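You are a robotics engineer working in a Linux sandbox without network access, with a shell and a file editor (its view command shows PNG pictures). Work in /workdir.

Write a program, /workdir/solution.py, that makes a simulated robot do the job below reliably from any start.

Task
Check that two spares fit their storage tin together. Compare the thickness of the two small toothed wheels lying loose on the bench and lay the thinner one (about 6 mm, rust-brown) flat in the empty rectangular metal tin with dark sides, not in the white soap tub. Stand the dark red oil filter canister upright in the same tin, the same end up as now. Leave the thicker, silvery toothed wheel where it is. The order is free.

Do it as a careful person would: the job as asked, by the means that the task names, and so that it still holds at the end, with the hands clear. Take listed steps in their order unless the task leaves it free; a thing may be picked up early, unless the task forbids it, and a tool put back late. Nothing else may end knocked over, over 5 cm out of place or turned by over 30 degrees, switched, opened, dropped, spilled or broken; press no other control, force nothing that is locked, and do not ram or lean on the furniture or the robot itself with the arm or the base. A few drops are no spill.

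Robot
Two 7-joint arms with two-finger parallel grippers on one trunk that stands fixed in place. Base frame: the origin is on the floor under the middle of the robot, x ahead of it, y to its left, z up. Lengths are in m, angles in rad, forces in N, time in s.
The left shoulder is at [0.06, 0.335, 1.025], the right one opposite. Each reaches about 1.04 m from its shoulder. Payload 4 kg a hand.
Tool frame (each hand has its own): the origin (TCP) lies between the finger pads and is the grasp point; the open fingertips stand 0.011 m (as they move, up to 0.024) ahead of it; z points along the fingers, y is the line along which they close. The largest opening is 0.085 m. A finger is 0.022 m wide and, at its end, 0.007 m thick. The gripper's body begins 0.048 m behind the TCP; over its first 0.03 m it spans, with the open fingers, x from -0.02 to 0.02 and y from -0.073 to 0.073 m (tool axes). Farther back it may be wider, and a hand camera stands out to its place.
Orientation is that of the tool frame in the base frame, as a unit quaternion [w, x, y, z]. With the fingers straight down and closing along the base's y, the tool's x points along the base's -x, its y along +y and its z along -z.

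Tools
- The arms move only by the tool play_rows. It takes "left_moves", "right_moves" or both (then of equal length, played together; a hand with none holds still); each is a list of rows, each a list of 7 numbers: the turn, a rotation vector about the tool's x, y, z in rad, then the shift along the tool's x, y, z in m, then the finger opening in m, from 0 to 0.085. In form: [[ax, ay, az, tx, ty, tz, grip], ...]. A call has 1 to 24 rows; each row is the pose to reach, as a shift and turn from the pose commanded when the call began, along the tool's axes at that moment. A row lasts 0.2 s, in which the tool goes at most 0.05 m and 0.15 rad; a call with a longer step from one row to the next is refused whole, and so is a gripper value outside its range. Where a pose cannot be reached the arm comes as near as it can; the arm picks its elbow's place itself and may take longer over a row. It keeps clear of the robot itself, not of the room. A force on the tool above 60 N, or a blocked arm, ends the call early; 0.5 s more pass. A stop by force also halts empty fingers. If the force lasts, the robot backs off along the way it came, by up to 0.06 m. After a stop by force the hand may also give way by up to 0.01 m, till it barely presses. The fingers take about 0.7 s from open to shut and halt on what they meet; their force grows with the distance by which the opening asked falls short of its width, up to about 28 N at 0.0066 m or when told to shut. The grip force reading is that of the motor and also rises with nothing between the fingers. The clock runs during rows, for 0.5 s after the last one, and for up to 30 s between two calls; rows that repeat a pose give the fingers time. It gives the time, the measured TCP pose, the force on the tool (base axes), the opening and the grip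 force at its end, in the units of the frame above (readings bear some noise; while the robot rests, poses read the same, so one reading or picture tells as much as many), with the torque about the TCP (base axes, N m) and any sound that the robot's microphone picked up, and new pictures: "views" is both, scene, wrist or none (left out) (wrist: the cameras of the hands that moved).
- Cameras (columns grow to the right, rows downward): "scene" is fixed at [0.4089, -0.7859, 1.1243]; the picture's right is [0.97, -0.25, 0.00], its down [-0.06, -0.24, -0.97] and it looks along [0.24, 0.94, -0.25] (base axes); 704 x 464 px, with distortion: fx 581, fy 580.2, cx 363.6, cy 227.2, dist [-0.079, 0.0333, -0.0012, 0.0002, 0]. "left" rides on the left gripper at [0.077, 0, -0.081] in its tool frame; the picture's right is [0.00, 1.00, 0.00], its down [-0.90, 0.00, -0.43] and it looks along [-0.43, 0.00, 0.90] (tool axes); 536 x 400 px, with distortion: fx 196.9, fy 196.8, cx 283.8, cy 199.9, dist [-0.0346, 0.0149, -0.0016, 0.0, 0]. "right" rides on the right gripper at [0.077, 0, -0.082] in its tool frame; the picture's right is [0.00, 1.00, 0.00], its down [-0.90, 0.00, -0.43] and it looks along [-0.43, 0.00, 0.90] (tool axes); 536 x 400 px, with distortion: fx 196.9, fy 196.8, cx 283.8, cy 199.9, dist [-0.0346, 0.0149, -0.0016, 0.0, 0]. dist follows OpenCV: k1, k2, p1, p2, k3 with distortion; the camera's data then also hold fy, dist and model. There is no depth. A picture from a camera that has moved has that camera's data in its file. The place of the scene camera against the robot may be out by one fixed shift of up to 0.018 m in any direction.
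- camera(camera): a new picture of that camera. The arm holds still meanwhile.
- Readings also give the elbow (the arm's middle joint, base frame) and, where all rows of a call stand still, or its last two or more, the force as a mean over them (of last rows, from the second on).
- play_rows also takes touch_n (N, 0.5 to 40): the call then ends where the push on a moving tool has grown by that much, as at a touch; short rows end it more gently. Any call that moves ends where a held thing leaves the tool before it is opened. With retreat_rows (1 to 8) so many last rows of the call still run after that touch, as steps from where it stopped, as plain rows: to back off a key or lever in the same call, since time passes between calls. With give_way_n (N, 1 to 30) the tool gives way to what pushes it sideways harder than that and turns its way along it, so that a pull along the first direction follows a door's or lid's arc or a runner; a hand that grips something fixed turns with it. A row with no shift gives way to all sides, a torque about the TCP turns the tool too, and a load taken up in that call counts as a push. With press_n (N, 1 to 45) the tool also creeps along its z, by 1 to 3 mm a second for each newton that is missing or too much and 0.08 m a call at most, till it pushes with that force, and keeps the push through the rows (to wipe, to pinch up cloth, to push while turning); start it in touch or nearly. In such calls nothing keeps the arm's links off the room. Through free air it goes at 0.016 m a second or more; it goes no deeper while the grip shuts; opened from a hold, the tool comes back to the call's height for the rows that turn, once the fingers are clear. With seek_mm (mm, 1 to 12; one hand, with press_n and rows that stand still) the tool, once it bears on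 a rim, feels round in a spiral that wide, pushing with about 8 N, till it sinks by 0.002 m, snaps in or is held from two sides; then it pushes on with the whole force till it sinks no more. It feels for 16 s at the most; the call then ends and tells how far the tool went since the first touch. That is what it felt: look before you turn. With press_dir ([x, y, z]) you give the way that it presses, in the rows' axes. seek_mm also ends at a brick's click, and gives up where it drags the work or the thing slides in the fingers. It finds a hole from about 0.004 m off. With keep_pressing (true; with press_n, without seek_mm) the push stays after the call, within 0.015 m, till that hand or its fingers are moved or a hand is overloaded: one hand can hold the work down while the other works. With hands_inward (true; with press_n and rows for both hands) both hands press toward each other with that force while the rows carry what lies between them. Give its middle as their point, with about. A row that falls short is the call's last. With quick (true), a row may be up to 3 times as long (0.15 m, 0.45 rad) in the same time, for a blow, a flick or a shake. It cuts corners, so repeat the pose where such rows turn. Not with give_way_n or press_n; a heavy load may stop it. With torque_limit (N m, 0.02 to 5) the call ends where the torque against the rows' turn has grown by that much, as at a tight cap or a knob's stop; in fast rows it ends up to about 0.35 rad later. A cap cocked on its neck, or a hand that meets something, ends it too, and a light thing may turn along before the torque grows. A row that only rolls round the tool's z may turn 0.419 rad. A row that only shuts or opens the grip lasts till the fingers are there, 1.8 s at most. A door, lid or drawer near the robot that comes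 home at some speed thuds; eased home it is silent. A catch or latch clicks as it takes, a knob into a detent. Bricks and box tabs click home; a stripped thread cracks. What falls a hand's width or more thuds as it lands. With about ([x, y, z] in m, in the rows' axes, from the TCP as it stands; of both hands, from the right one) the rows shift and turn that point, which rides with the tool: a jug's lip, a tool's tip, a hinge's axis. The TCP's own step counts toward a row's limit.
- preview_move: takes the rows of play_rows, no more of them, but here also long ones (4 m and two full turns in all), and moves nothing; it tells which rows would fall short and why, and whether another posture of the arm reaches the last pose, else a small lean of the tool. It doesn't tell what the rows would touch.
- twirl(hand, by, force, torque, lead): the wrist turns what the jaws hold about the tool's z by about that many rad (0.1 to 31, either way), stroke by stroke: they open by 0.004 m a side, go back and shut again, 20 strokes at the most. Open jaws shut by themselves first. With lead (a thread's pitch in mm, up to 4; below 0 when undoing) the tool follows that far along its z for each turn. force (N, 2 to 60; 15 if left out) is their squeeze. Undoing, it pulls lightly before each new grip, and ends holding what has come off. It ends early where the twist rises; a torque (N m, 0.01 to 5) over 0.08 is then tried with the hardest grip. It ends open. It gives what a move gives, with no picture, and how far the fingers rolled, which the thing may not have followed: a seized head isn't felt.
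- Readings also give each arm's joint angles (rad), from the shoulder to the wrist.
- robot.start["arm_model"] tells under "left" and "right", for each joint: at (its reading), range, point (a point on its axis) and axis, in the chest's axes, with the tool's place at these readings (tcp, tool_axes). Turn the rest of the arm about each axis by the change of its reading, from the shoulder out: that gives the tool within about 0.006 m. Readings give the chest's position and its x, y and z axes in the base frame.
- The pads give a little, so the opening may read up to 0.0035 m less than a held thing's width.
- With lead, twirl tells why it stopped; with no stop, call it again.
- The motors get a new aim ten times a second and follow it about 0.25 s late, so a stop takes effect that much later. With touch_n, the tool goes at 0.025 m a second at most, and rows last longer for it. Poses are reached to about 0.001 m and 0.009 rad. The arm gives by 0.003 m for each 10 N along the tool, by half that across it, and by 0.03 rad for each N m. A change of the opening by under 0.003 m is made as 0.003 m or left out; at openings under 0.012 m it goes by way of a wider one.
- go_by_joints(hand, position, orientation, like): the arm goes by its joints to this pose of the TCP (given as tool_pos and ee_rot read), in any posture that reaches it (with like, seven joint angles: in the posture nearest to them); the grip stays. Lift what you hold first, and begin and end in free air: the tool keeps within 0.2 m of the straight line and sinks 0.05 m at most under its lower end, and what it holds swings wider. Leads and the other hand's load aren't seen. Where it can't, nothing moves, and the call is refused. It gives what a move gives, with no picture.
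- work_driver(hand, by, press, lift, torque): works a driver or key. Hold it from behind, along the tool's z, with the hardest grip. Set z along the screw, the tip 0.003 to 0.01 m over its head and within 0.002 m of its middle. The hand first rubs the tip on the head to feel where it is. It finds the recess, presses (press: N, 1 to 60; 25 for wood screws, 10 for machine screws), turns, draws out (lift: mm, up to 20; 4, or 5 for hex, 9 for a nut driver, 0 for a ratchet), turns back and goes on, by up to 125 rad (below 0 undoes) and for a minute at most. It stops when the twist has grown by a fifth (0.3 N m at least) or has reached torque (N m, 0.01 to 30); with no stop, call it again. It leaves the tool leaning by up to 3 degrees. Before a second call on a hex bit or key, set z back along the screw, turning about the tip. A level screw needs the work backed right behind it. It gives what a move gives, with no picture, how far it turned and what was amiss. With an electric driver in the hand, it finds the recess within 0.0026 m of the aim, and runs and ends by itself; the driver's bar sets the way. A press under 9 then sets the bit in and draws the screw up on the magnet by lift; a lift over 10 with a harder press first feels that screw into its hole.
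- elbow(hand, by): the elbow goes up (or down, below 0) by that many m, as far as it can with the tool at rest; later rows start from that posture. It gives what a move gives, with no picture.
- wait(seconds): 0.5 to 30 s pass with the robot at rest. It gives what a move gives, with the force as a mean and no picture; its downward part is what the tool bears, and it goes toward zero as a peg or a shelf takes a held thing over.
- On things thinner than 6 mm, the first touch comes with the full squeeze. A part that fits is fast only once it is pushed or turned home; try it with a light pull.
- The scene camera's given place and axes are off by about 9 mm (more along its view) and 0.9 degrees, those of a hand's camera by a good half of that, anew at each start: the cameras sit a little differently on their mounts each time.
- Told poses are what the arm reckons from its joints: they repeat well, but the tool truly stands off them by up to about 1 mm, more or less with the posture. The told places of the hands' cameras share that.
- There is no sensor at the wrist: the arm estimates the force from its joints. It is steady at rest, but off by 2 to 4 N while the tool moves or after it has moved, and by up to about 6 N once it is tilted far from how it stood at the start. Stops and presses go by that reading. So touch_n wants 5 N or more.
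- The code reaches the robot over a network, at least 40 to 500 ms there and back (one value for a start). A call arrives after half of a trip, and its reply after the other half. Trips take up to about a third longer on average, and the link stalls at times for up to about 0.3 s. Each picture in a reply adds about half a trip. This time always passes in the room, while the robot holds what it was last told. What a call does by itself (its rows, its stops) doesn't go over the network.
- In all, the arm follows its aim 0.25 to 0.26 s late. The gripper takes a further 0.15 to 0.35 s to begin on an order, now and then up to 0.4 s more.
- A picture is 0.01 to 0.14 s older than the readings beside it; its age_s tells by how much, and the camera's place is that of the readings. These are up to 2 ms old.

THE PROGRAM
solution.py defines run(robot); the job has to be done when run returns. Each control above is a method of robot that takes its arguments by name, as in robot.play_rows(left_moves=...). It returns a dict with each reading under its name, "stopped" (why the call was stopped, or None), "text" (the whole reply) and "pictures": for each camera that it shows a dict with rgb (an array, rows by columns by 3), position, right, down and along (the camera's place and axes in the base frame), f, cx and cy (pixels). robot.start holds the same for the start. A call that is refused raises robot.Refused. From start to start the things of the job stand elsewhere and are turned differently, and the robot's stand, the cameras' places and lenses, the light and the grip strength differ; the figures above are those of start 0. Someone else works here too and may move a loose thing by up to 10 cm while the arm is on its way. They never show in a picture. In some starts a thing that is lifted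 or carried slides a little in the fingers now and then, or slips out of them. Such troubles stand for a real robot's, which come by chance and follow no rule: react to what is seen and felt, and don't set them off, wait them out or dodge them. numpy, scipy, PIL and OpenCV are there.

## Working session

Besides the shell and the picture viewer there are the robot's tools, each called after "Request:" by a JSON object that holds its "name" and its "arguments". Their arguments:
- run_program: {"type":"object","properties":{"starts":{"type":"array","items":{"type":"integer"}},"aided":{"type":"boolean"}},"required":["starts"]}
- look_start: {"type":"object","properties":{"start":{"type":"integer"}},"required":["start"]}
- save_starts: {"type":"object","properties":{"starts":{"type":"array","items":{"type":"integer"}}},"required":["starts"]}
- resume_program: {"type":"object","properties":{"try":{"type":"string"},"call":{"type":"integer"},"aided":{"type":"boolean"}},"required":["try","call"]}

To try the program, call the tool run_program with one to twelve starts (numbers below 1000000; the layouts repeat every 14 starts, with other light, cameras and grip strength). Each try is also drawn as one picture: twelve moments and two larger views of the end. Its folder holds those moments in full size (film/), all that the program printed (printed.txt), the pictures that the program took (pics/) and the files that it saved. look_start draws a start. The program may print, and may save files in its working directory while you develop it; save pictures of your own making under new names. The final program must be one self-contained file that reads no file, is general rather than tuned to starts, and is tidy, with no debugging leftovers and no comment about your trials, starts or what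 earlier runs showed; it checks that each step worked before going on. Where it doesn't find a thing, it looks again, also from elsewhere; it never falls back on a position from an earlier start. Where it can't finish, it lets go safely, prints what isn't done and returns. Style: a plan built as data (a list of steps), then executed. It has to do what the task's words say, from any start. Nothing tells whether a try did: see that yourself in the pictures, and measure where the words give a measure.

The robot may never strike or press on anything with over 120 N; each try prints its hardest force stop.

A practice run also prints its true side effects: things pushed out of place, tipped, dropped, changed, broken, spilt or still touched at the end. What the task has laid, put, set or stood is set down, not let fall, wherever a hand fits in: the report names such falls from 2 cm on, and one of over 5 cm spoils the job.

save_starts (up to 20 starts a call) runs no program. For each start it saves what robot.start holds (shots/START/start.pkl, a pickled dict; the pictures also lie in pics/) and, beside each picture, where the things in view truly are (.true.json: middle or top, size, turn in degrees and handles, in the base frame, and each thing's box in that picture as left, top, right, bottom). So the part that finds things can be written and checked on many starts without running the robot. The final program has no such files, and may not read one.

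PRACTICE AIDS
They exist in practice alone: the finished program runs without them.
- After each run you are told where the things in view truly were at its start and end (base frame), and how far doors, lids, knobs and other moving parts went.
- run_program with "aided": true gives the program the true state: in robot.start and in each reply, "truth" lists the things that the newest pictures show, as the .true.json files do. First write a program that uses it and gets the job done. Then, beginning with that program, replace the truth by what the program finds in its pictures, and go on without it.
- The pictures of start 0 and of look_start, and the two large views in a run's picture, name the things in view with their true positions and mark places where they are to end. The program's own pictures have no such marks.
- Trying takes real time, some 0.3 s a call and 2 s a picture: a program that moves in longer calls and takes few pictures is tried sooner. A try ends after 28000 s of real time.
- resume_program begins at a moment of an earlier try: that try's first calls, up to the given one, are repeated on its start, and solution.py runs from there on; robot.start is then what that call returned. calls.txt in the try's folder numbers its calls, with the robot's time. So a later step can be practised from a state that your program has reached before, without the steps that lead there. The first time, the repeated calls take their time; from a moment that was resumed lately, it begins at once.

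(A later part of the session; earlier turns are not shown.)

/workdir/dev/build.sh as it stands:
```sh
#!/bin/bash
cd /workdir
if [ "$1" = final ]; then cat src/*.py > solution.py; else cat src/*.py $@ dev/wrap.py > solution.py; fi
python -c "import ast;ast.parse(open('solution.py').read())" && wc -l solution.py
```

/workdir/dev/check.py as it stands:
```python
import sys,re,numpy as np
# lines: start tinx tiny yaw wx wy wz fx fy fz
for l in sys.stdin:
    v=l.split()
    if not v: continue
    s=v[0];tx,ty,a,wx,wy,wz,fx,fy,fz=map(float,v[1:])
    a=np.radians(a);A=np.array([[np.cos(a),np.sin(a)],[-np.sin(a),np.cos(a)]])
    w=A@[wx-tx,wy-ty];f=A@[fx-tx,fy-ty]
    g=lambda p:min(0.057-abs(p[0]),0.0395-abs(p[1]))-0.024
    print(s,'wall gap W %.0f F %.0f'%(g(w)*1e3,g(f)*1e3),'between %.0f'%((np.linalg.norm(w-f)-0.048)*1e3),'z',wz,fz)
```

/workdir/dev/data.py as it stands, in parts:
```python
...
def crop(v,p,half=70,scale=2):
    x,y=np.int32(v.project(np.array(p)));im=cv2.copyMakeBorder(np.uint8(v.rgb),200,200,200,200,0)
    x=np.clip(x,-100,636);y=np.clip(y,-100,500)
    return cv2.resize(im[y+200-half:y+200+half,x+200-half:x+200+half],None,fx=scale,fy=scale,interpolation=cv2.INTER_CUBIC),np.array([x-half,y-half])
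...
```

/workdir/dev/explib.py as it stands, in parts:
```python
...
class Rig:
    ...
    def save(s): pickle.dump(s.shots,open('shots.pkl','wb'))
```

Request:
{"name": "resume_program", "arguments": {"try": "032_start69", "call": 85, "aided": true}}

```text
start 69: the program ran to its end; ended at 375 s after 102 calls; force stops 0; side effects: none; picture: runs/038_start69/film.png
truly, at the start (base frame, m): old sprocket middle [0.72, -0.342, 0.803], turned -111.0 degrees; bolt tray top [0.677, 0.04, 0.804], turned -6.0 degrees; used oil filter middle [0.682, 0.228, 0.828], turned -33.0 degrees; tin of bolts middle [0.677, 0.04, 0.814], turned -6.0 degrees; gear wheel middle [0.7, -0.07, 0.806], turned -90.0 degrees
truly, at the end (base frame, m): old sprocket middle [0.696, 0.038, 0.807], turned -66.0 degrees; bolt tray top [0.676, 0.037, 0.804], turned -5.0 degrees; used oil filter middle [0.645, 0.028, 0.832], turned 169.0 degrees
truly, parts that move: left bench drawer slides from 0 (shut) to 330 (open) mm: 0 at the start, 0 to 0 on the way, 0 at the end; twelfth length of the rear tyre bead turns from 0 (shut) to 85 (open) degrees: -0 at the start, -0 to -0 on the way, -0 at the end; eleventh length of the rear tyre bead turns from 0 (shut) to 85 (open) degrees: -0 at the start, -0 to -0 on the way, -0 at the end; right bench drawer slides from 0 (shut) to 330 (open) mm: 0 at the start, 0 to 0 on the way, 0 at the end; thirteenth length of the rear tyre bead turns from 0 (shut) to 85 (open) degrees: -0 at the start, -0 to -0 on the way, -0 at the end; fourteenth length of the rear tyre bead turns from 0 (shut) to 85 (open) degrees: -0 at the start, -0 to -0 on the way, -0 at the end
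t=375 views=42  6/12 mm. skew0.35 END t0/0 DONE
```

```bash
cd /workdir && for r in runs/036_start62 runs/037_start58 runs/038_start69; do echo $r; grep -v "VIEW\|travel\|survey" $r/log.txt | grep -A 12 "skew" | sed 's/ str .* q \[[^]]*\]//; s/ F \[[^]]*\]//' | grep -v "SEEN\|approach" | cut -c1-150; done
```

```text
runs/036_start62
 234.9 SAY : skew0.35
 253.2 right_filter/stand_filter_aside/grasp right 14 [0.8083 0.0753 0.8549] [62.4 40. ] w 0.0693 
 256.0 filter/stand_filter_aside/grasp/set_grip right 2 [0.8091 0.075  0.8554] [62.5 40.1] w 0.0469 
 256.0    LOAD oil filter moved [0. 0. 0.] shown True err [-1.5 -2.4 -0.7] 49
 258.4 right_filter/stand_filter_aside/lift right 5 [0.8089 0.0749 0.8842] [62.5 40.1] w 0.0469 
 258.4    LOAD oil filter moved [0. 0. 0.] shown True err [-1.7 -2.5 -1.9] 49
 263.9 and_filter_aside/set_down_on_bench/carry right 20 [ 0.7457 -0.2598  0.8833] [33.2  1.5] w 0.0469 
 266.1 and_filter_aside/set_down_on_bench/carry right 7 [ 0.7114 -0.3386  0.8835] [26.5 -7.7] w 0.0469 
 268.9 de/set_down_on_bench/set_down/touch_down right 10 [ 0.711  -0.3398  0.8477] [26.1 -8. ] w 0.0469 
runs/037_start58
 220.8 SAY : skew0.40
 232.1 right_filter/stand_filter_aside/grasp right 12 [ 0.8211 -0.0714  0.8559] [-1.  23.7] w 0.0713 
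 234.9 filter/stand_filter_aside/grasp/set_grip right 2 [ 0.8207 -0.0715  0.8568] [-1.  23.7] w 0.0487 
 234.9    LOAD oil filter moved [0. 0. 0.] shown True err [ 3.8  0.5 -5.1] 49
 237.3 right_filter/stand_filter_aside/lift right 6 [ 0.8206 -0.0714  0.8901] [-1.1 23.8] w 0.0487 
 237.3    LOAD oil filter moved [-1.2  0.   2.7] shown True err [ 3.7  0.6 -7.8] 49
 241.8 and_filter_aside/set_down_on_bench/carry right 16 [ 0.7598 -0.3302  0.8922] [-79.9  52.1] w 0.0487 
 243.1 and_filter_aside/set_down_on_bench/carry right 3 [ 0.759  -0.33    0.8921] [-80.6  51.7] w 0.0487 
 245.9 de/set_down_on_bench/set_down/touch_down right 10 [ 0.7573 -0.3297  0.8557] [-80.2  52.5] w 0.0487 
runs/038_start69
 241.6 SAY : skew0.35
 253.3 right_filter/stand_filter_aside/grasp right 13 [0.6475 0.0326 0.853 ] [65.4  3.7] w 0.07 
 256.0 filter/stand_filter_aside/grasp/set_grip right 2 [0.6475 0.033  0.8553] [65.4  3.9] w 0.0488 
 256.0    LOAD oil filter moved [0. 0. 0.] shown True err [ 1.7  3.2 -1.8] 62
 258.2 right_filter/stand_filter_aside/lift right 6 [0.6468 0.0325 0.886 ] [65.4  3.8] w 0.0488 
 258.2    LOAD oil filter moved [-2.2 -0.   1.3] shown True err [ 1.1  0.7 -3.5] 62
 260.9 and_filter_aside/set_down_on_bench/carry right 8 [ 0.7392 -0.0292  0.8867] [52.1  8.7] w 0.0488 
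 265.2 and_filter_aside/set_down_on_bench/carry right 18 [ 0.7051 -0.34    0.8896] [-0.2 27.8] w 0.0488 
 267.9 de/set_down_on_bench/set_down/touch_down right 10 [ 0.7042 -0.3404  0.8529] [-0.2 27.8] w 0.0488 
```

```bash
cd /workdir && dev/build.sh final && cp solution.py dev/final_v3.py && diff dev/final_v2.py solution.py; awk 'length>112' solution.py | wc -l; python3 -m pyflakes solution.py 2>&1 | head
```

```text
1714 solution.py
725,726c725,727
<     """The likeliest places for a grey oblong of the tin's size on the wood."""
<     grey, count = mean_top_view(views, [view.grey for view in views], grid, bench + TIN_HEIGHT)
---
>     """The likeliest places for a grey oblong of the tin's size on the wood; spares may be in it."""
>     images = [np.max([view.grey, *(view.shade[kind] for kind in SPARES)], axis=0) for view in views]
>     grey, count = mean_top_view(views, images, grid, bench + TIN_HEIGHT)
738c739
<             for peak in highest_peaks(score, 25, 4) if score[peak] > 0.2]
---
>             for peak in highest_peaks(score, 25, 7) if score[peak] > 0.2]
759c760,761
< def convincing(views, fit):
---
> def convincing(views, fit, elsewhere=False):
>     """Whether a fit is the thing; the tin has to match better where it was not expected."""
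763c765
<         return fit.match > 0.25
---
>         return fit.match > (0.32 if elsewhere else 0.25)
882c884
<         return best_fit(fit for fit in fits if convincing(views, fit))
---
>         return best_fit(fit for fit in fits if convincing(views, fit, elsewhere=True))
1047a1050,1051
>         if kind is FILTER and self.scene.over_tin(kind):
>             return relay    # it may lean on the wheel by less than shows; on the bench it settles
1053a1058
>         As a last resort they come askew, and slew it round as they shut.
1056c1061
<         in_tin = scene.over_tin(FILTER)
---
>         in_tin, others = scene.over_tin(FILTER), scene.others(FILTER)
1060c1065
<             if 0.06 < skew < 0.985:
---
>             if 0.5 < skew < 0.985:
1063c1068,1069
<             opening = width + (0.008 if in_tin else 0.014)
---
>             slew = skew if 0.06 < skew < 0.5 else 0.0
>             opening = width + 0.038 * slew + (0.008 if in_tin else 0.014)
1065c1071
<                 yield self.judged(hand, pose, opening, scene.others(FILTER), cost=skew / 2), True
---
>                 yield self.judged(hand, pose, opening, others, cost=skew / 2 + 400 * slew), True
1070c1076
<                 yield self.judged(hand, pinch, opening, scene.others(FILTER), cost=4 - 2 * skew), False
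---
>                 yield self.judged(hand, pinch, opening, others, cost=4 - 2 * skew + 400 * slew), False
1282a1289
>         self.seated = set()     # the spares that were felt to come down on the tin's floor
1493a1501
>         self.seated.discard(kind)
1550a1559
>                 self.seated.add(load.kind)
1570a1580,1582
>     def filter_stands_in_tin(self):
>         return FILTER in self.seated and self.scene.both_in_tin()
> 
1664c1676,1677
<         Step("stand the filter upright in the tin", scene.both_in_tin, partial(job.put_in_tin, FILTER), 20),
---
>         Step("stand the filter upright in the tin", job.filter_stands_in_tin,
>              partial(job.put_in_tin, FILTER), 20),
0
python3.13: No module named pyflakes
```

Request:
{"name": "run_program", "arguments": {"starts": [300,301,302,303,304,305,306,307,308,309,310,311]}}

```text
start 300: the program ran to its end; ended at 161 s after 77 calls; force stops 0; side effects: none; picture: runs/039_start300/film.png
truly, at the start (base frame, m): old sprocket middle [0.723, -0.316, 0.803], turned 171.0 degrees; bolt tray top [0.808, 0.12, 0.804], turned 122.0 degrees; used oil filter middle [0.863, 0.242, 0.828], turned -137.0 degrees; tin of bolts middle [0.808, 0.12, 0.814], turned 122.0 degrees; gear wheel middle [0.7, -0.12, 0.806], turned -90.0 degrees
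truly, at the end (base frame, m): old sprocket middle [0.808, 0.139, 0.807], turned -159.0 degrees; bolt tray top [0.808, 0.121, 0.804], turned 122.0 degrees; used oil filter middle [0.813, 0.088, 0.832], turned -150.0 degrees; gear wheel middle [0.7, -0.12, 0.806], turned -90.0 degrees
truly, parts that move: thirteenth length of the rear tyre bead turns from 0 (shut) to 85 (open) degrees: -0 at the start, -0 to -0 on the way, -0 at the end; fourteenth length of the rear tyre bead turns from 0 (shut) to 85 (open) degrees: -0 at the start, -0 to -0 on the way, -0 at the end; left bench drawer slides from 0 (shut) to 330 (open) mm: 0 at the start, 0 to 0 on the way, 0 at the end; twelfth length of the rear tyre bead turns from 0 (shut) to 85 (open) degrees: -0 at the start, -0 to -0 on the way, -0 at the end; fifteenth length of the rear tyre bead turns from 0 (shut) to 85 (open) degrees: -0 at the start, -0 to -0 on the way, -0 at the end; sixteenth length of the rear tyre bead turns from 0 (shut) to 85 (open) degrees: -0 at the start, -0 to -0 on the way, -0 at the end; right bench drawer slides from 0 (shut) to 330 (open) mm: 0 at the start, 0 to 0 on the way, 0 at the end
The brown wheel is about 6 mm thick, the silvery one about 12 mm.
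The thin wheel and the oil filter fit in the tin together.

start 301: the program ran to its end; ended at 277 s after 168 calls; force stops 0; side effects: none; picture: runs/039_start301/film.png
truly, at the start (base frame, m): old sprocket middle [0.733, -0.237, 0.803], turned 122.0 degrees; bolt tray top [0.812, -0.056, 0.804], turned -4.0 degrees; used oil filter middle [0.838, 0.216, 0.828], turned 11.0 degrees; gear wheel middle [0.7, -0.02, 0.806], turned -90.0 degrees
truly, at the end (base frame, m): old sprocket middle [0.792, -0.058, 0.807], turned 175.0 degrees; bolt tray top [0.812, -0.056, 0.804], turned -4.0 degrees; used oil filter middle [0.843, -0.046, 0.832], turned -6.0 degrees
truly, parts that move: fourteenth length of the rear tyre bead turns from 0 (shut) to 85 (open) degrees: -0 at the start, -0 to -0 on the way, -0 at the end; thirteenth length of the rear tyre bead turns from 0 (shut) to 85 (open) degrees: -0 at the start, -0 to -0 on the way, -0 at the end; left bench drawer slides from 0 (shut) to 330 (open) mm: 0 at the start, 0 to 0 on the way, 0 at the end; fifteenth length of the rear tyre bead turns from 0 (shut) to 85 (open) degrees: -0 at the start, -0 to -0 on the way, -0 at the end; twelfth length of the rear tyre bead turns from 0 (shut) to 85 (open) degrees: -0 at the start, -0 to -0 on the way, -0 at the end; eleventh length of the rear tyre bead turns from 0 (shut) to 85 (open) degrees: -0 at the start, -0 to -0 on the way, -0 at the end; right bench drawer slides from 0 (shut) to 330 (open) mm: 0 at the start, 0 to 0 on the way, 0 at the end
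The brown wheel is about 6 mm thick, the silvery one about 12 mm.
Trying to lay the thin wheel flat in the tin: the thin wheel slipped out of the fingers.
Trying to lay the thin wheel flat in the tin: the thin wheel is not where it was.
Trying to lay the thin wheel flat in the tin: the thin wheel slipped out of the fingers.
Trying to lay the thin wheel flat in the tin: the thin wheel slipped out of the fingers.
Trying to lay the thin wheel flat in the tin: the thin wheel slipped out of the fingers.
The thin wheel and the oil filter fit in the tin together.

start 302: the program ran to its end; ended at 191 s after 91 calls; force stops 0; side effects: none; picture: runs/039_start302/film.png
truly, at the start (base frame, m): old sprocket middle [0.808, -0.338, 0.803], turned -19.0 degrees; bolt tray top [0.838, -0.016, 0.804], turned 79.0 degrees; used oil filter middle [0.69, 0.086, 0.828], turned -61.0 degrees; gear wheel middle [0.7, -0.12, 0.806], turned -90.0 degrees
truly, at the end (base frame, m): old sprocket middle [0.847, -0.033, 0.807], turned -34.0 degrees; used oil filter middle [0.833, 0.015, 0.832], turned -63.0 degrees; gear wheel middle [0.7, -0.12, 0.806], turned -90.0 degrees
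truly, parts that move: thirteenth length of the rear tyre bead turns from 0 (shut) to 85 (open) degrees: -0 at the start, -0 to -0 on the way, -0 at the end; fourteenth length of the rear tyre bead turns from 0 (shut) to 85 (open) degrees: -0 at the start, -0 to -0 on the way, -0 at the end; left bench drawer slides from 0 (shut) to 330 (open) mm: 0 at the start, 0 to 0 on the way, 0 at the end; twelfth length of the rear tyre bead turns from 0 (shut) to 85 (open) degrees: -0 at the start, -0 to -0 on the way, -0 at the end; new inner tube valve pin slides from 0 (shut) to 2 (open) mm: -0 at the start, -0 to -0 on the way, -0 at the end; fifteenth length of the rear tyre bead turns from 0 (shut) to 85 (open) degrees: -0 at the start, -0 to -0 on the way, -0 at the end
The brown wheel is about 6 mm thick, the silvery one about 12 mm.
Trying to lay the thin wheel flat in the tin: the thin wheel is not where it was.
The thin wheel and the oil filter fit in the tin together.

start 303: the program ran to its end; ended at 221 s after 113 calls; force stops 0; side effects: none; picture: runs/039_start303/film.png
truly, at the start (base frame, m): old sprocket middle [0.892, -0.347, 0.803], turned 133.0 degrees; bolt tray top [0.767, -0.003, 0.804], turned -83.0 degrees; used oil filter middle [0.852, 0.114, 0.828], turned 167.0 degrees; tin of bolts middle [0.767, -0.003, 0.814], turned -83.0 degrees; gear wheel middle [0.75, -0.12, 0.806], turned -90.0 degrees
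truly, at the end (base frame, m): old sprocket middle [0.781, -0.016, 0.807], turned 142.0 degrees; bolt tray top [0.767, -0.003, 0.804], turned -83.0 degrees; used oil filter middle [0.753, 0.025, 0.832], turned 157.0 degrees
truly, parts that move: thirteenth length of the rear tyre bead turns from 0 (shut) to 85 (open) degrees: -0 at the start, -0 to -0 on the way, -0 at the end; left bench drawer slides from 0 (shut) to 330 (open) mm: 0 at the start, 0 to 0 on the way, 0 at the end; new inner tube valve pin slides from 0 (shut) to 2 (open) mm: -0 at the start, -0 to -0 on the way, -0 at the end; fourteenth length of the rear tyre bead turns from 0 (shut) to 85 (open) degrees: -0 at the start, -0 to -0 on the way, -0 at the end
The brown wheel is about 7 mm thick, the silvery one about 12 mm.
Trying to lay the thin wheel flat in the tin: the thin wheel is not where it was.
Trying to lay the thin wheel flat in the tin: the thin wheel slipped out of the fingers.
The thin wheel and the oil filter fit in the tin together.

start 304: the program ran to its end; ended at 144 s after 77 calls; force stops 0; side effects: none; picture: runs/039_start304/film.png
truly, at the start (base frame, m): old sprocket middle [0.89, -0.285, 0.803], turned -92.0 degrees; bolt tray top [0.881, 0.062, 0.804], turned -122.0 degrees; used oil filter middle [0.833, 0.321, 0.828], turned 11.0 degrees
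truly, at the end (base frame, m): old sprocket middle [0.864, 0.037, 0.807], turned -38.0 degrees; bolt tray top [0.881, 0.062, 0.804], turned -122.0 degrees; used oil filter middle [0.9, 0.08, 0.832], turned -4.0 degrees
truly, parts that move: fourteenth length of the rear tyre bead turns from 0 (shut) to 85 (open) degrees: -0 at the start, -0 to -0 on the way, -0 at the end; left bench drawer slides from 0 (shut) to 330 (open) mm: 0 at the start, 0 to 0 on the way, 0 at the end; thirteenth length of the rear tyre bead turns from 0 (shut) to 85 (open) degrees: -0 at the start, -0 to -0 on the way, -0 at the end; fifteenth length of the rear tyre bead turns from 0 (shut) to 85 (open) degrees: -0 at the start, -0 to -0 on the way, -0 at the end; twelfth length of the rear tyre bead turns from 0 (shut) to 85 (open) degrees: -0 at the start, -0 to -0 on the way, -0 at the end; eleventh length of the rear tyre bead turns from 0 (shut) to 85 (open) degrees: -0 at the start, -0 to -0 on the way, -0 at the end
The brown wheel is about 6 mm thick, the silvery one about 12 mm.
The thin wheel and the oil filter fit in the tin together.

start 305: the program ran to its end; ended at 193 s after 93 calls; force stops 0; side effects: none; picture: runs/039_start305/film.png
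truly, at the start (base frame, m): old sprocket middle [0.655, -0.258, 0.803], turned -152.0 degrees; bolt tray top [0.772, 0.07, 0.804], turned -173.0 degrees; used oil filter middle [0.69, 0.171, 0.828], turned -140.0 degrees; gear wheel middle [0.7, -0.12, 0.806], turned -90.0 degrees
truly, at the end (base frame, m): old sprocket middle [0.789, 0.06, 0.807], turned -179.0 degrees; bolt tray top [0.772, 0.07, 0.804], turned -173.0 degrees; used oil filter middle [0.741, 0.078, 0.832], turned -147.0 degrees; gear wheel middle [0.7, -0.12, 0.806], turned -90.0 degrees
truly, parts that move: fourteenth length of the rear tyre bead turns from 0 (shut) to 85 (open) degrees: -0 at the start, -0 to -0 on the way, -0 at the end; left bench drawer slides from 0 (shut) to 330 (open) mm: 0 at the start, 0 to 0 on the way, 0 at the end; twelfth length of the rear tyre bead turns from 0 (shut) to 85 (open) degrees: -0 at the start, -0 to -0 on the way, -0 at the end; fifteenth length of the rear tyre bead turns from 0 (shut) to 85 (open) degrees: -0 at the start, -0 to -0 on the way, -0 at the end; thirteenth length of the rear tyre bead turns from 0 (shut) to 85 (open) degrees: -0 at the start, -0 to -0 on the way, -0 at the end; right bench drawer slides from 0 (shut) to 330 (open) mm: 0 at the start, 0 to 0 on the way, 0 at the end
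The brown wheel is about 4 mm thick, the silvery one about 12 mm.
Trying to lay the thin wheel flat in the tin: the thin wheel is not where it was.
The thin wheel and the oil filter fit in the tin together.

start 306: the program ran to its end; ended at 214 s after 112 calls; force stops 0; side effects: none; picture: runs/039_start306/film.png
truly, at the start (base frame, m): old sprocket middle [0.648, 0.013, 0.803], turned -141.0 degrees; bolt tray top [0.717, 0.176, 0.804], turned 32.0 degrees; used oil filter middle [0.65, 0.29, 0.828], turned 45.0 degrees; gear wheel middle [0.65, -0.07, 0.806], turned -90.0 degrees; tin of bolts middle [0.717, 0.176, 0.814], turned 32.0 degrees
truly, at the end (base frame, m): old sprocket middle [0.7, 0.164, 0.807], turned -116.0 degrees; bolt tray top [0.717, 0.176, 0.804], turned 32.0 degrees; used oil filter middle [0.735, 0.2, 0.832], turned 39.0 degrees; tin of bolts middle [0.717, 0.176, 0.814], turned 32.0 degrees; thirteenth length of the rear tyre bead middle [0.917, 0.404, 0.898], turned to -0.0 degrees (shut 0.0, open 85.0)
truly, parts that move: left bench drawer slides from 0 (shut) to 330 (open) mm: 0 at the start, 0 to 0 on the way, 0 at the end; twelfth length of the rear tyre bead turns from 0 (shut) to 85 (open) degrees: -0 at the start, -0 to -0 on the way, -0 at the end; thirteenth length of the rear tyre bead turns from 0 (shut) to 85 (open) degrees: -0 at the start, -0 to -0 on the way, -0 at the end; fourteenth length of the rear tyre bead turns from 0 (shut) to 85 (open) degrees: -0 at the start, -0 to -0 on the way, -0 at the end; fifteenth length of the rear tyre bead turns from 0 (shut) to 85 (open) degrees: -0 at the start, -0 to -0 on the way, -0 at the end
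The brown wheel is about 5 mm thick, the silvery one about 12 mm.
Trying to lay the thin wheel flat in the tin: the thin wheel slipped out of the fingers.
Trying to lay the thin wheel flat in the tin: the thin wheel slipped out of the fingers.
The thin wheel and the oil filter fit in the tin together.

start 307: the program ran to its end; ended at 157 s after 76 calls; force stops 0; side effects: none; picture: runs/039_start307/film.png
truly, at the start (base frame, m): old sprocket middle [0.72, -0.342, 0.803], turned -111.0 degrees; bolt tray top [0.677, 0.04, 0.804], turned -6.0 degrees; used oil filter middle [0.682, 0.228, 0.828], turned -33.0 degrees; tin of bolts middle [0.677, 0.04, 0.814], turned -6.0 degrees
truly, at the end (base frame, m): old sprocket middle [0.657, 0.042, 0.807], turned -77.0 degrees; bolt tray top [0.677, 0.04, 0.804], turned -6.0 degrees; used oil filter middle [0.707, 0.048, 0.832], turned -49.0 degrees
truly, parts that move: fourteenth length of the rear tyre bead turns from 0 (shut) to 85 (open) degrees: -0 at the start, -0 to -0 on the way, -0 at the end; thirteenth length of the rear tyre bead turns from 0 (shut) to 85 (open) degrees: -0 at the start, -0 to -0 on the way, -0 at the end; left bench drawer slides from 0 (shut) to 330 (open) mm: 0 at the start, 0 to 0 on the way, 0 at the end; twelfth length of the rear tyre bead turns from 0 (shut) to 85 (open) degrees: -0 at the start, -0 to -0 on the way, -0 at the end; right bench drawer slides from 0 (shut) to 330 (open) mm: 0 at the start, 0 to 0 on the way, 0 at the end
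The brown wheel is about 6 mm thick, the silvery one about 12 mm.
The thin wheel and the oil filter fit in the tin together.

start 308: the program ran to its end; ended at 153 s after 76 calls; force stops 0; side effects: none; picture: runs/039_start308/film.png
truly, at the start (base frame, m): old sprocket middle [0.607, -0.265, 0.803], turned -174.0 degrees; bolt tray top [0.73, -0.19, 0.804], turned -111.0 degrees; used oil filter middle [0.732, 0.123, 0.828], turned 56.0 degrees; gear wheel middle [0.65, -0.07, 0.806], turned -90.0 degrees; tin of bolts middle [0.73, -0.19, 0.814], turned -111.0 degrees
truly, at the end (base frame, m): old sprocket middle [0.738, -0.17, 0.807], turned -154.0 degrees; bolt tray top [0.73, -0.19, 0.804], turned -111.0 degrees; used oil filter middle [0.731, -0.221, 0.832], turned 31.0 degrees; tin of bolts middle [0.73, -0.19, 0.814], turned -111.0 degrees
truly, parts that move: left bench drawer slides from 0 (shut) to 330 (open) mm: 0 at the start, 0 to 0 on the way, 0 at the end; thirteenth length of the rear tyre bead turns from 0 (shut) to 85 (open) degrees: -0 at the start, -0 to -0 on the way, -0 at the end; fourteenth length of the rear tyre bead turns from 0 (shut) to 85 (open) degrees: -0 at the start, -0 to -0 on the way, -0 at the end; sixteenth length of the rear tyre bead turns from 0 (shut) to 85 (open) degrees: -0 at the start, -0 to -0 on the way, -0 at the end; twelfth length of the rear tyre bead turns from 0 (shut) to 85 (open) degrees: -0 at the start, -0 to -0 on the way, -0 at the end; fifteenth length of the rear tyre bead turns from 0 (shut) to 85 (open) degrees: -0 at the start, -0 to -0 on the way, -0 at the end
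The brown wheel is about 7 mm thick, the silvery one about 12 mm.
The thin wheel and the oil filter fit in the tin together.

start 309: the program ran to its end; ended at 162 s after 77 calls; force stops 0; side effects: none; picture: runs/039_start309/film.png
truly, at the start (base frame, m): old sprocket middle [0.632, -0.217, 0.803], turned -34.0 degrees; bolt tray top [0.757, 0.074, 0.804], turned -83.0 degrees; used oil filter middle [0.627, 0.304, 0.828], turned 11.0 degrees
truly, at the end (base frame, m): old sprocket middle [0.768, 0.09, 0.807], turned 1.0 degrees; bolt tray top [0.757, 0.074, 0.804], turned -83.0 degrees; used oil filter middle [0.748, 0.043, 0.832], turned -8.0 degrees
truly, parts that move: left bench drawer slides from 0 (shut) to 330 (open) mm: 0 at the start, 0 to 0 on the way, 0 at the end; thirteenth length of the rear tyre bead turns from 0 (shut) to 85 (open) degrees: -0 at the start, -0 to -0 on the way, -0 at the end; twelfth length of the rear tyre bead turns from 0 (shut) to 85 (open) degrees: -0 at the start, -0 to -0 on the way, -0 at the end; fourteenth length of the rear tyre bead turns from 0 (shut) to 85 (open) degrees: -0 at the start, -0 to -0 on the way, -0 at the end; fifteenth length of the rear tyre bead turns from 0 (shut) to 85 (open) degrees: -0 at the start, -0 to -0 on the way, -0 at the end; right bench drawer slides from 0 (shut) to 330 (open) mm: 0 at the start, 0 to 0 on the way, 0 at the end
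The brown wheel is about 6 mm thick, the silvery one about 12 mm.
The thin wheel and the oil filter fit in the tin together.

start 310: the program ran to its end; ended at 145 s after 77 calls; force stops 0; side effects: none; picture: runs/039_start310/film.png
truly, at the start (base frame, m): old sprocket middle [0.703, -0.165, 0.803], turned 159.0 degrees; bolt tray top [0.852, -0.054, 0.804], turned 180.0 degrees; used oil filter middle [0.892, 0.289, 0.828], turned 49.0 degrees
truly, at the end (base frame, m): old sprocket middle [0.873, -0.051, 0.807], turned -167.0 degrees; bolt tray top [0.852, -0.054, 0.804], turned 180.0 degrees; used oil filter middle [0.822, -0.066, 0.832], turned 24.0 degrees
truly, parts that move: left bench drawer slides from 0 (shut) to 330 (open) mm: 0 at the start, 0 to 0 on the way, 0 at the end; thirteenth length of the rear tyre bead turns from 0 (shut) to 85 (open) degrees: -0 at the start, -0 to -0 on the way, -0 at the end; fourteenth length of the rear tyre bead turns from 0 (shut) to 85 (open) degrees: -0 at the start, -0 to -0 on the way, -0 at the end; fifteenth length of the rear tyre bead turns from 0 (shut) to 85 (open) degrees: -0 at the start, -0 to -0 on the way, -0 at the end; sixteenth length of the rear tyre bead turns from 0 (shut) to 85 (open) degrees: -0 at the start, -0 to -0 on the way, -0 at the end; twelfth length of the rear tyre bead turns from 0 (shut) to 85 (open) degrees: -0 at the start, -0 to -0 on the way, -0 at the end
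The brown wheel is about 6 mm thick, the silvery one about 12 mm.
The thin wheel and the oil filter fit in the tin together.

start 311: the program ran to its end; ended at 158 s after 77 calls; force stops 0; side effects: none; picture: runs/039_start311/film.png
truly, at the start (base frame, m): old sprocket middle [0.72, -0.18, 0.803], turned -100.0 degrees; bolt tray top [0.847, 0.239, 0.804], turned -175.0 degrees; used oil filter middle [0.771, 0.098, 0.828], turned -160.0 degrees
truly, at the end (base frame, m): old sprocket middle [0.869, 0.239, 0.807], turned -105.0 degrees; bolt tray top [0.847, 0.239, 0.804], turned -175.0 degrees; used oil filter middle [0.819, 0.249, 0.832], turned -149.0 degrees
truly, parts that move: left bench drawer slides from 0 (shut) to 330 (open) mm: 0 at the start, 0 to 0 on the way, 0 at the end; thirteenth length of the rear tyre bead turns from 0 (shut) to 85 (open) degrees: -0 at the start, -0 to -0 on the way, -0 at the end; twelfth length of the rear tyre bead turns from 0 (shut) to 85 (open) degrees: -0 at the start, -0 to -0 on the way, -0 at the end; fifteenth length of the rear tyre bead turns from 0 (shut) to 85 (open) degrees: -0 at the start, -0 to -0 on the way, -0 at the end; fourteenth length of the rear tyre bead turns from 0 (shut) to 85 (open) degrees: -0 at the start, -0 to -0 on the way, -0 at the end; eleventh length of the rear tyre bead turns from 0 (shut) to 85 (open) degrees: -0 at the start, -0 to -0 on the way, -0 at the end
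The brown wheel is about 7 mm thick, the silvery one about 12 mm.
The thin wheel and the oil filter fit in the tin together.
```

```bash
cd /workdir && python3 dev/check.py <<'E'
300 0.808 0.121 122 0.808 0.139 0.807 0.813 0.088 0.832
301 0.812 -0.056 -4 0.792 -0.058 0.807 0.843 -0.046 0.832
302 0.838 -0.016 79 0.847 -0.033 0.807 0.833 0.015 0.832
303 0.767 -0.003 -83 0.781 -0.016 0.807 0.753 0.025 0.832
304 0.881 0.062 -122 0.864 0.037 0.807 0.9 0.08 0.832
305 0.772 0.07 -173 0.789 0.06 0.807 0.741 0.078 0.832
306 0.717 0.176 32 0.7 0.164 0.807 0.735 0.2 0.832
307 0.677 0.04 -6 0.657 0.042 0.807 0.707 0.048 0.832
308 0.73 -0.19 -111 0.738 -0.17 0.807 0.731 -0.221 0.832
309 0.757 0.074 -83 0.768 0.09 0.807 0.748 0.043 0.832
310 0.852 -0.054 180 0.873 -0.051 0.807 0.822 -0.066 0.832
311 0.847 0.239 -175 0.869 0.239 0.807 0.819 0.249 0.832
E
cat > dev/ends.py <<'E'
import sys,glob,numpy as np,cv2
from PIL import Image,ImageDraw
R=sorted(glob.glob('/workdir/runs/%s_*'%sys.argv[1]),key=lambda s:int(s.split('start')[1]));W=Image.new('RGB',(4*360,3*270))
for i,r in enumerate(R):
    im=Image.open(sorted(glob.glob(r+'/pics/*.png'))[-1]).convert('RGB').crop((220,95,460,275)).resize((360,270),Image.BICUBIC)
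    ImageDraw.Draw(im).text((4,4),r.split('start')[1],fill='yellow');W.paste(im,((i%4)*360,(i//4)*270))
W.save('/workdir/dev/ends.png')
E
python3 dev/ends.py 039
```

```text
300 wall gap W 6 F 2 between 3 z 0.807 0.832
301 wall gap W 12 F 3 between 4 z 0.807 0.832
302 wall gap W 3 F 4 between 2 z 0.807 0.832
303 wall gap W 3 F 4 between 2 z 0.807 0.832
304 wall gap W 3 F 8 between 8 z 0.807 0.832
305 wall gap W 4 F 3 between 3 z 0.807 0.832
306 wall gap W 12 F 5 between 2 z 0.807 0.832
307 wall gap W 13 F 4 between 2 z 0.807 0.832
308 wall gap W 11 F 3 between 3 z 0.807 0.832
309 wall gap W 3 F 3 between 3 z 0.807 0.832
310 wall gap W 12 F 3 between 5 z 0.807 0.832
311 wall gap W 11 F 3 between 3 z 0.807 0.832
```

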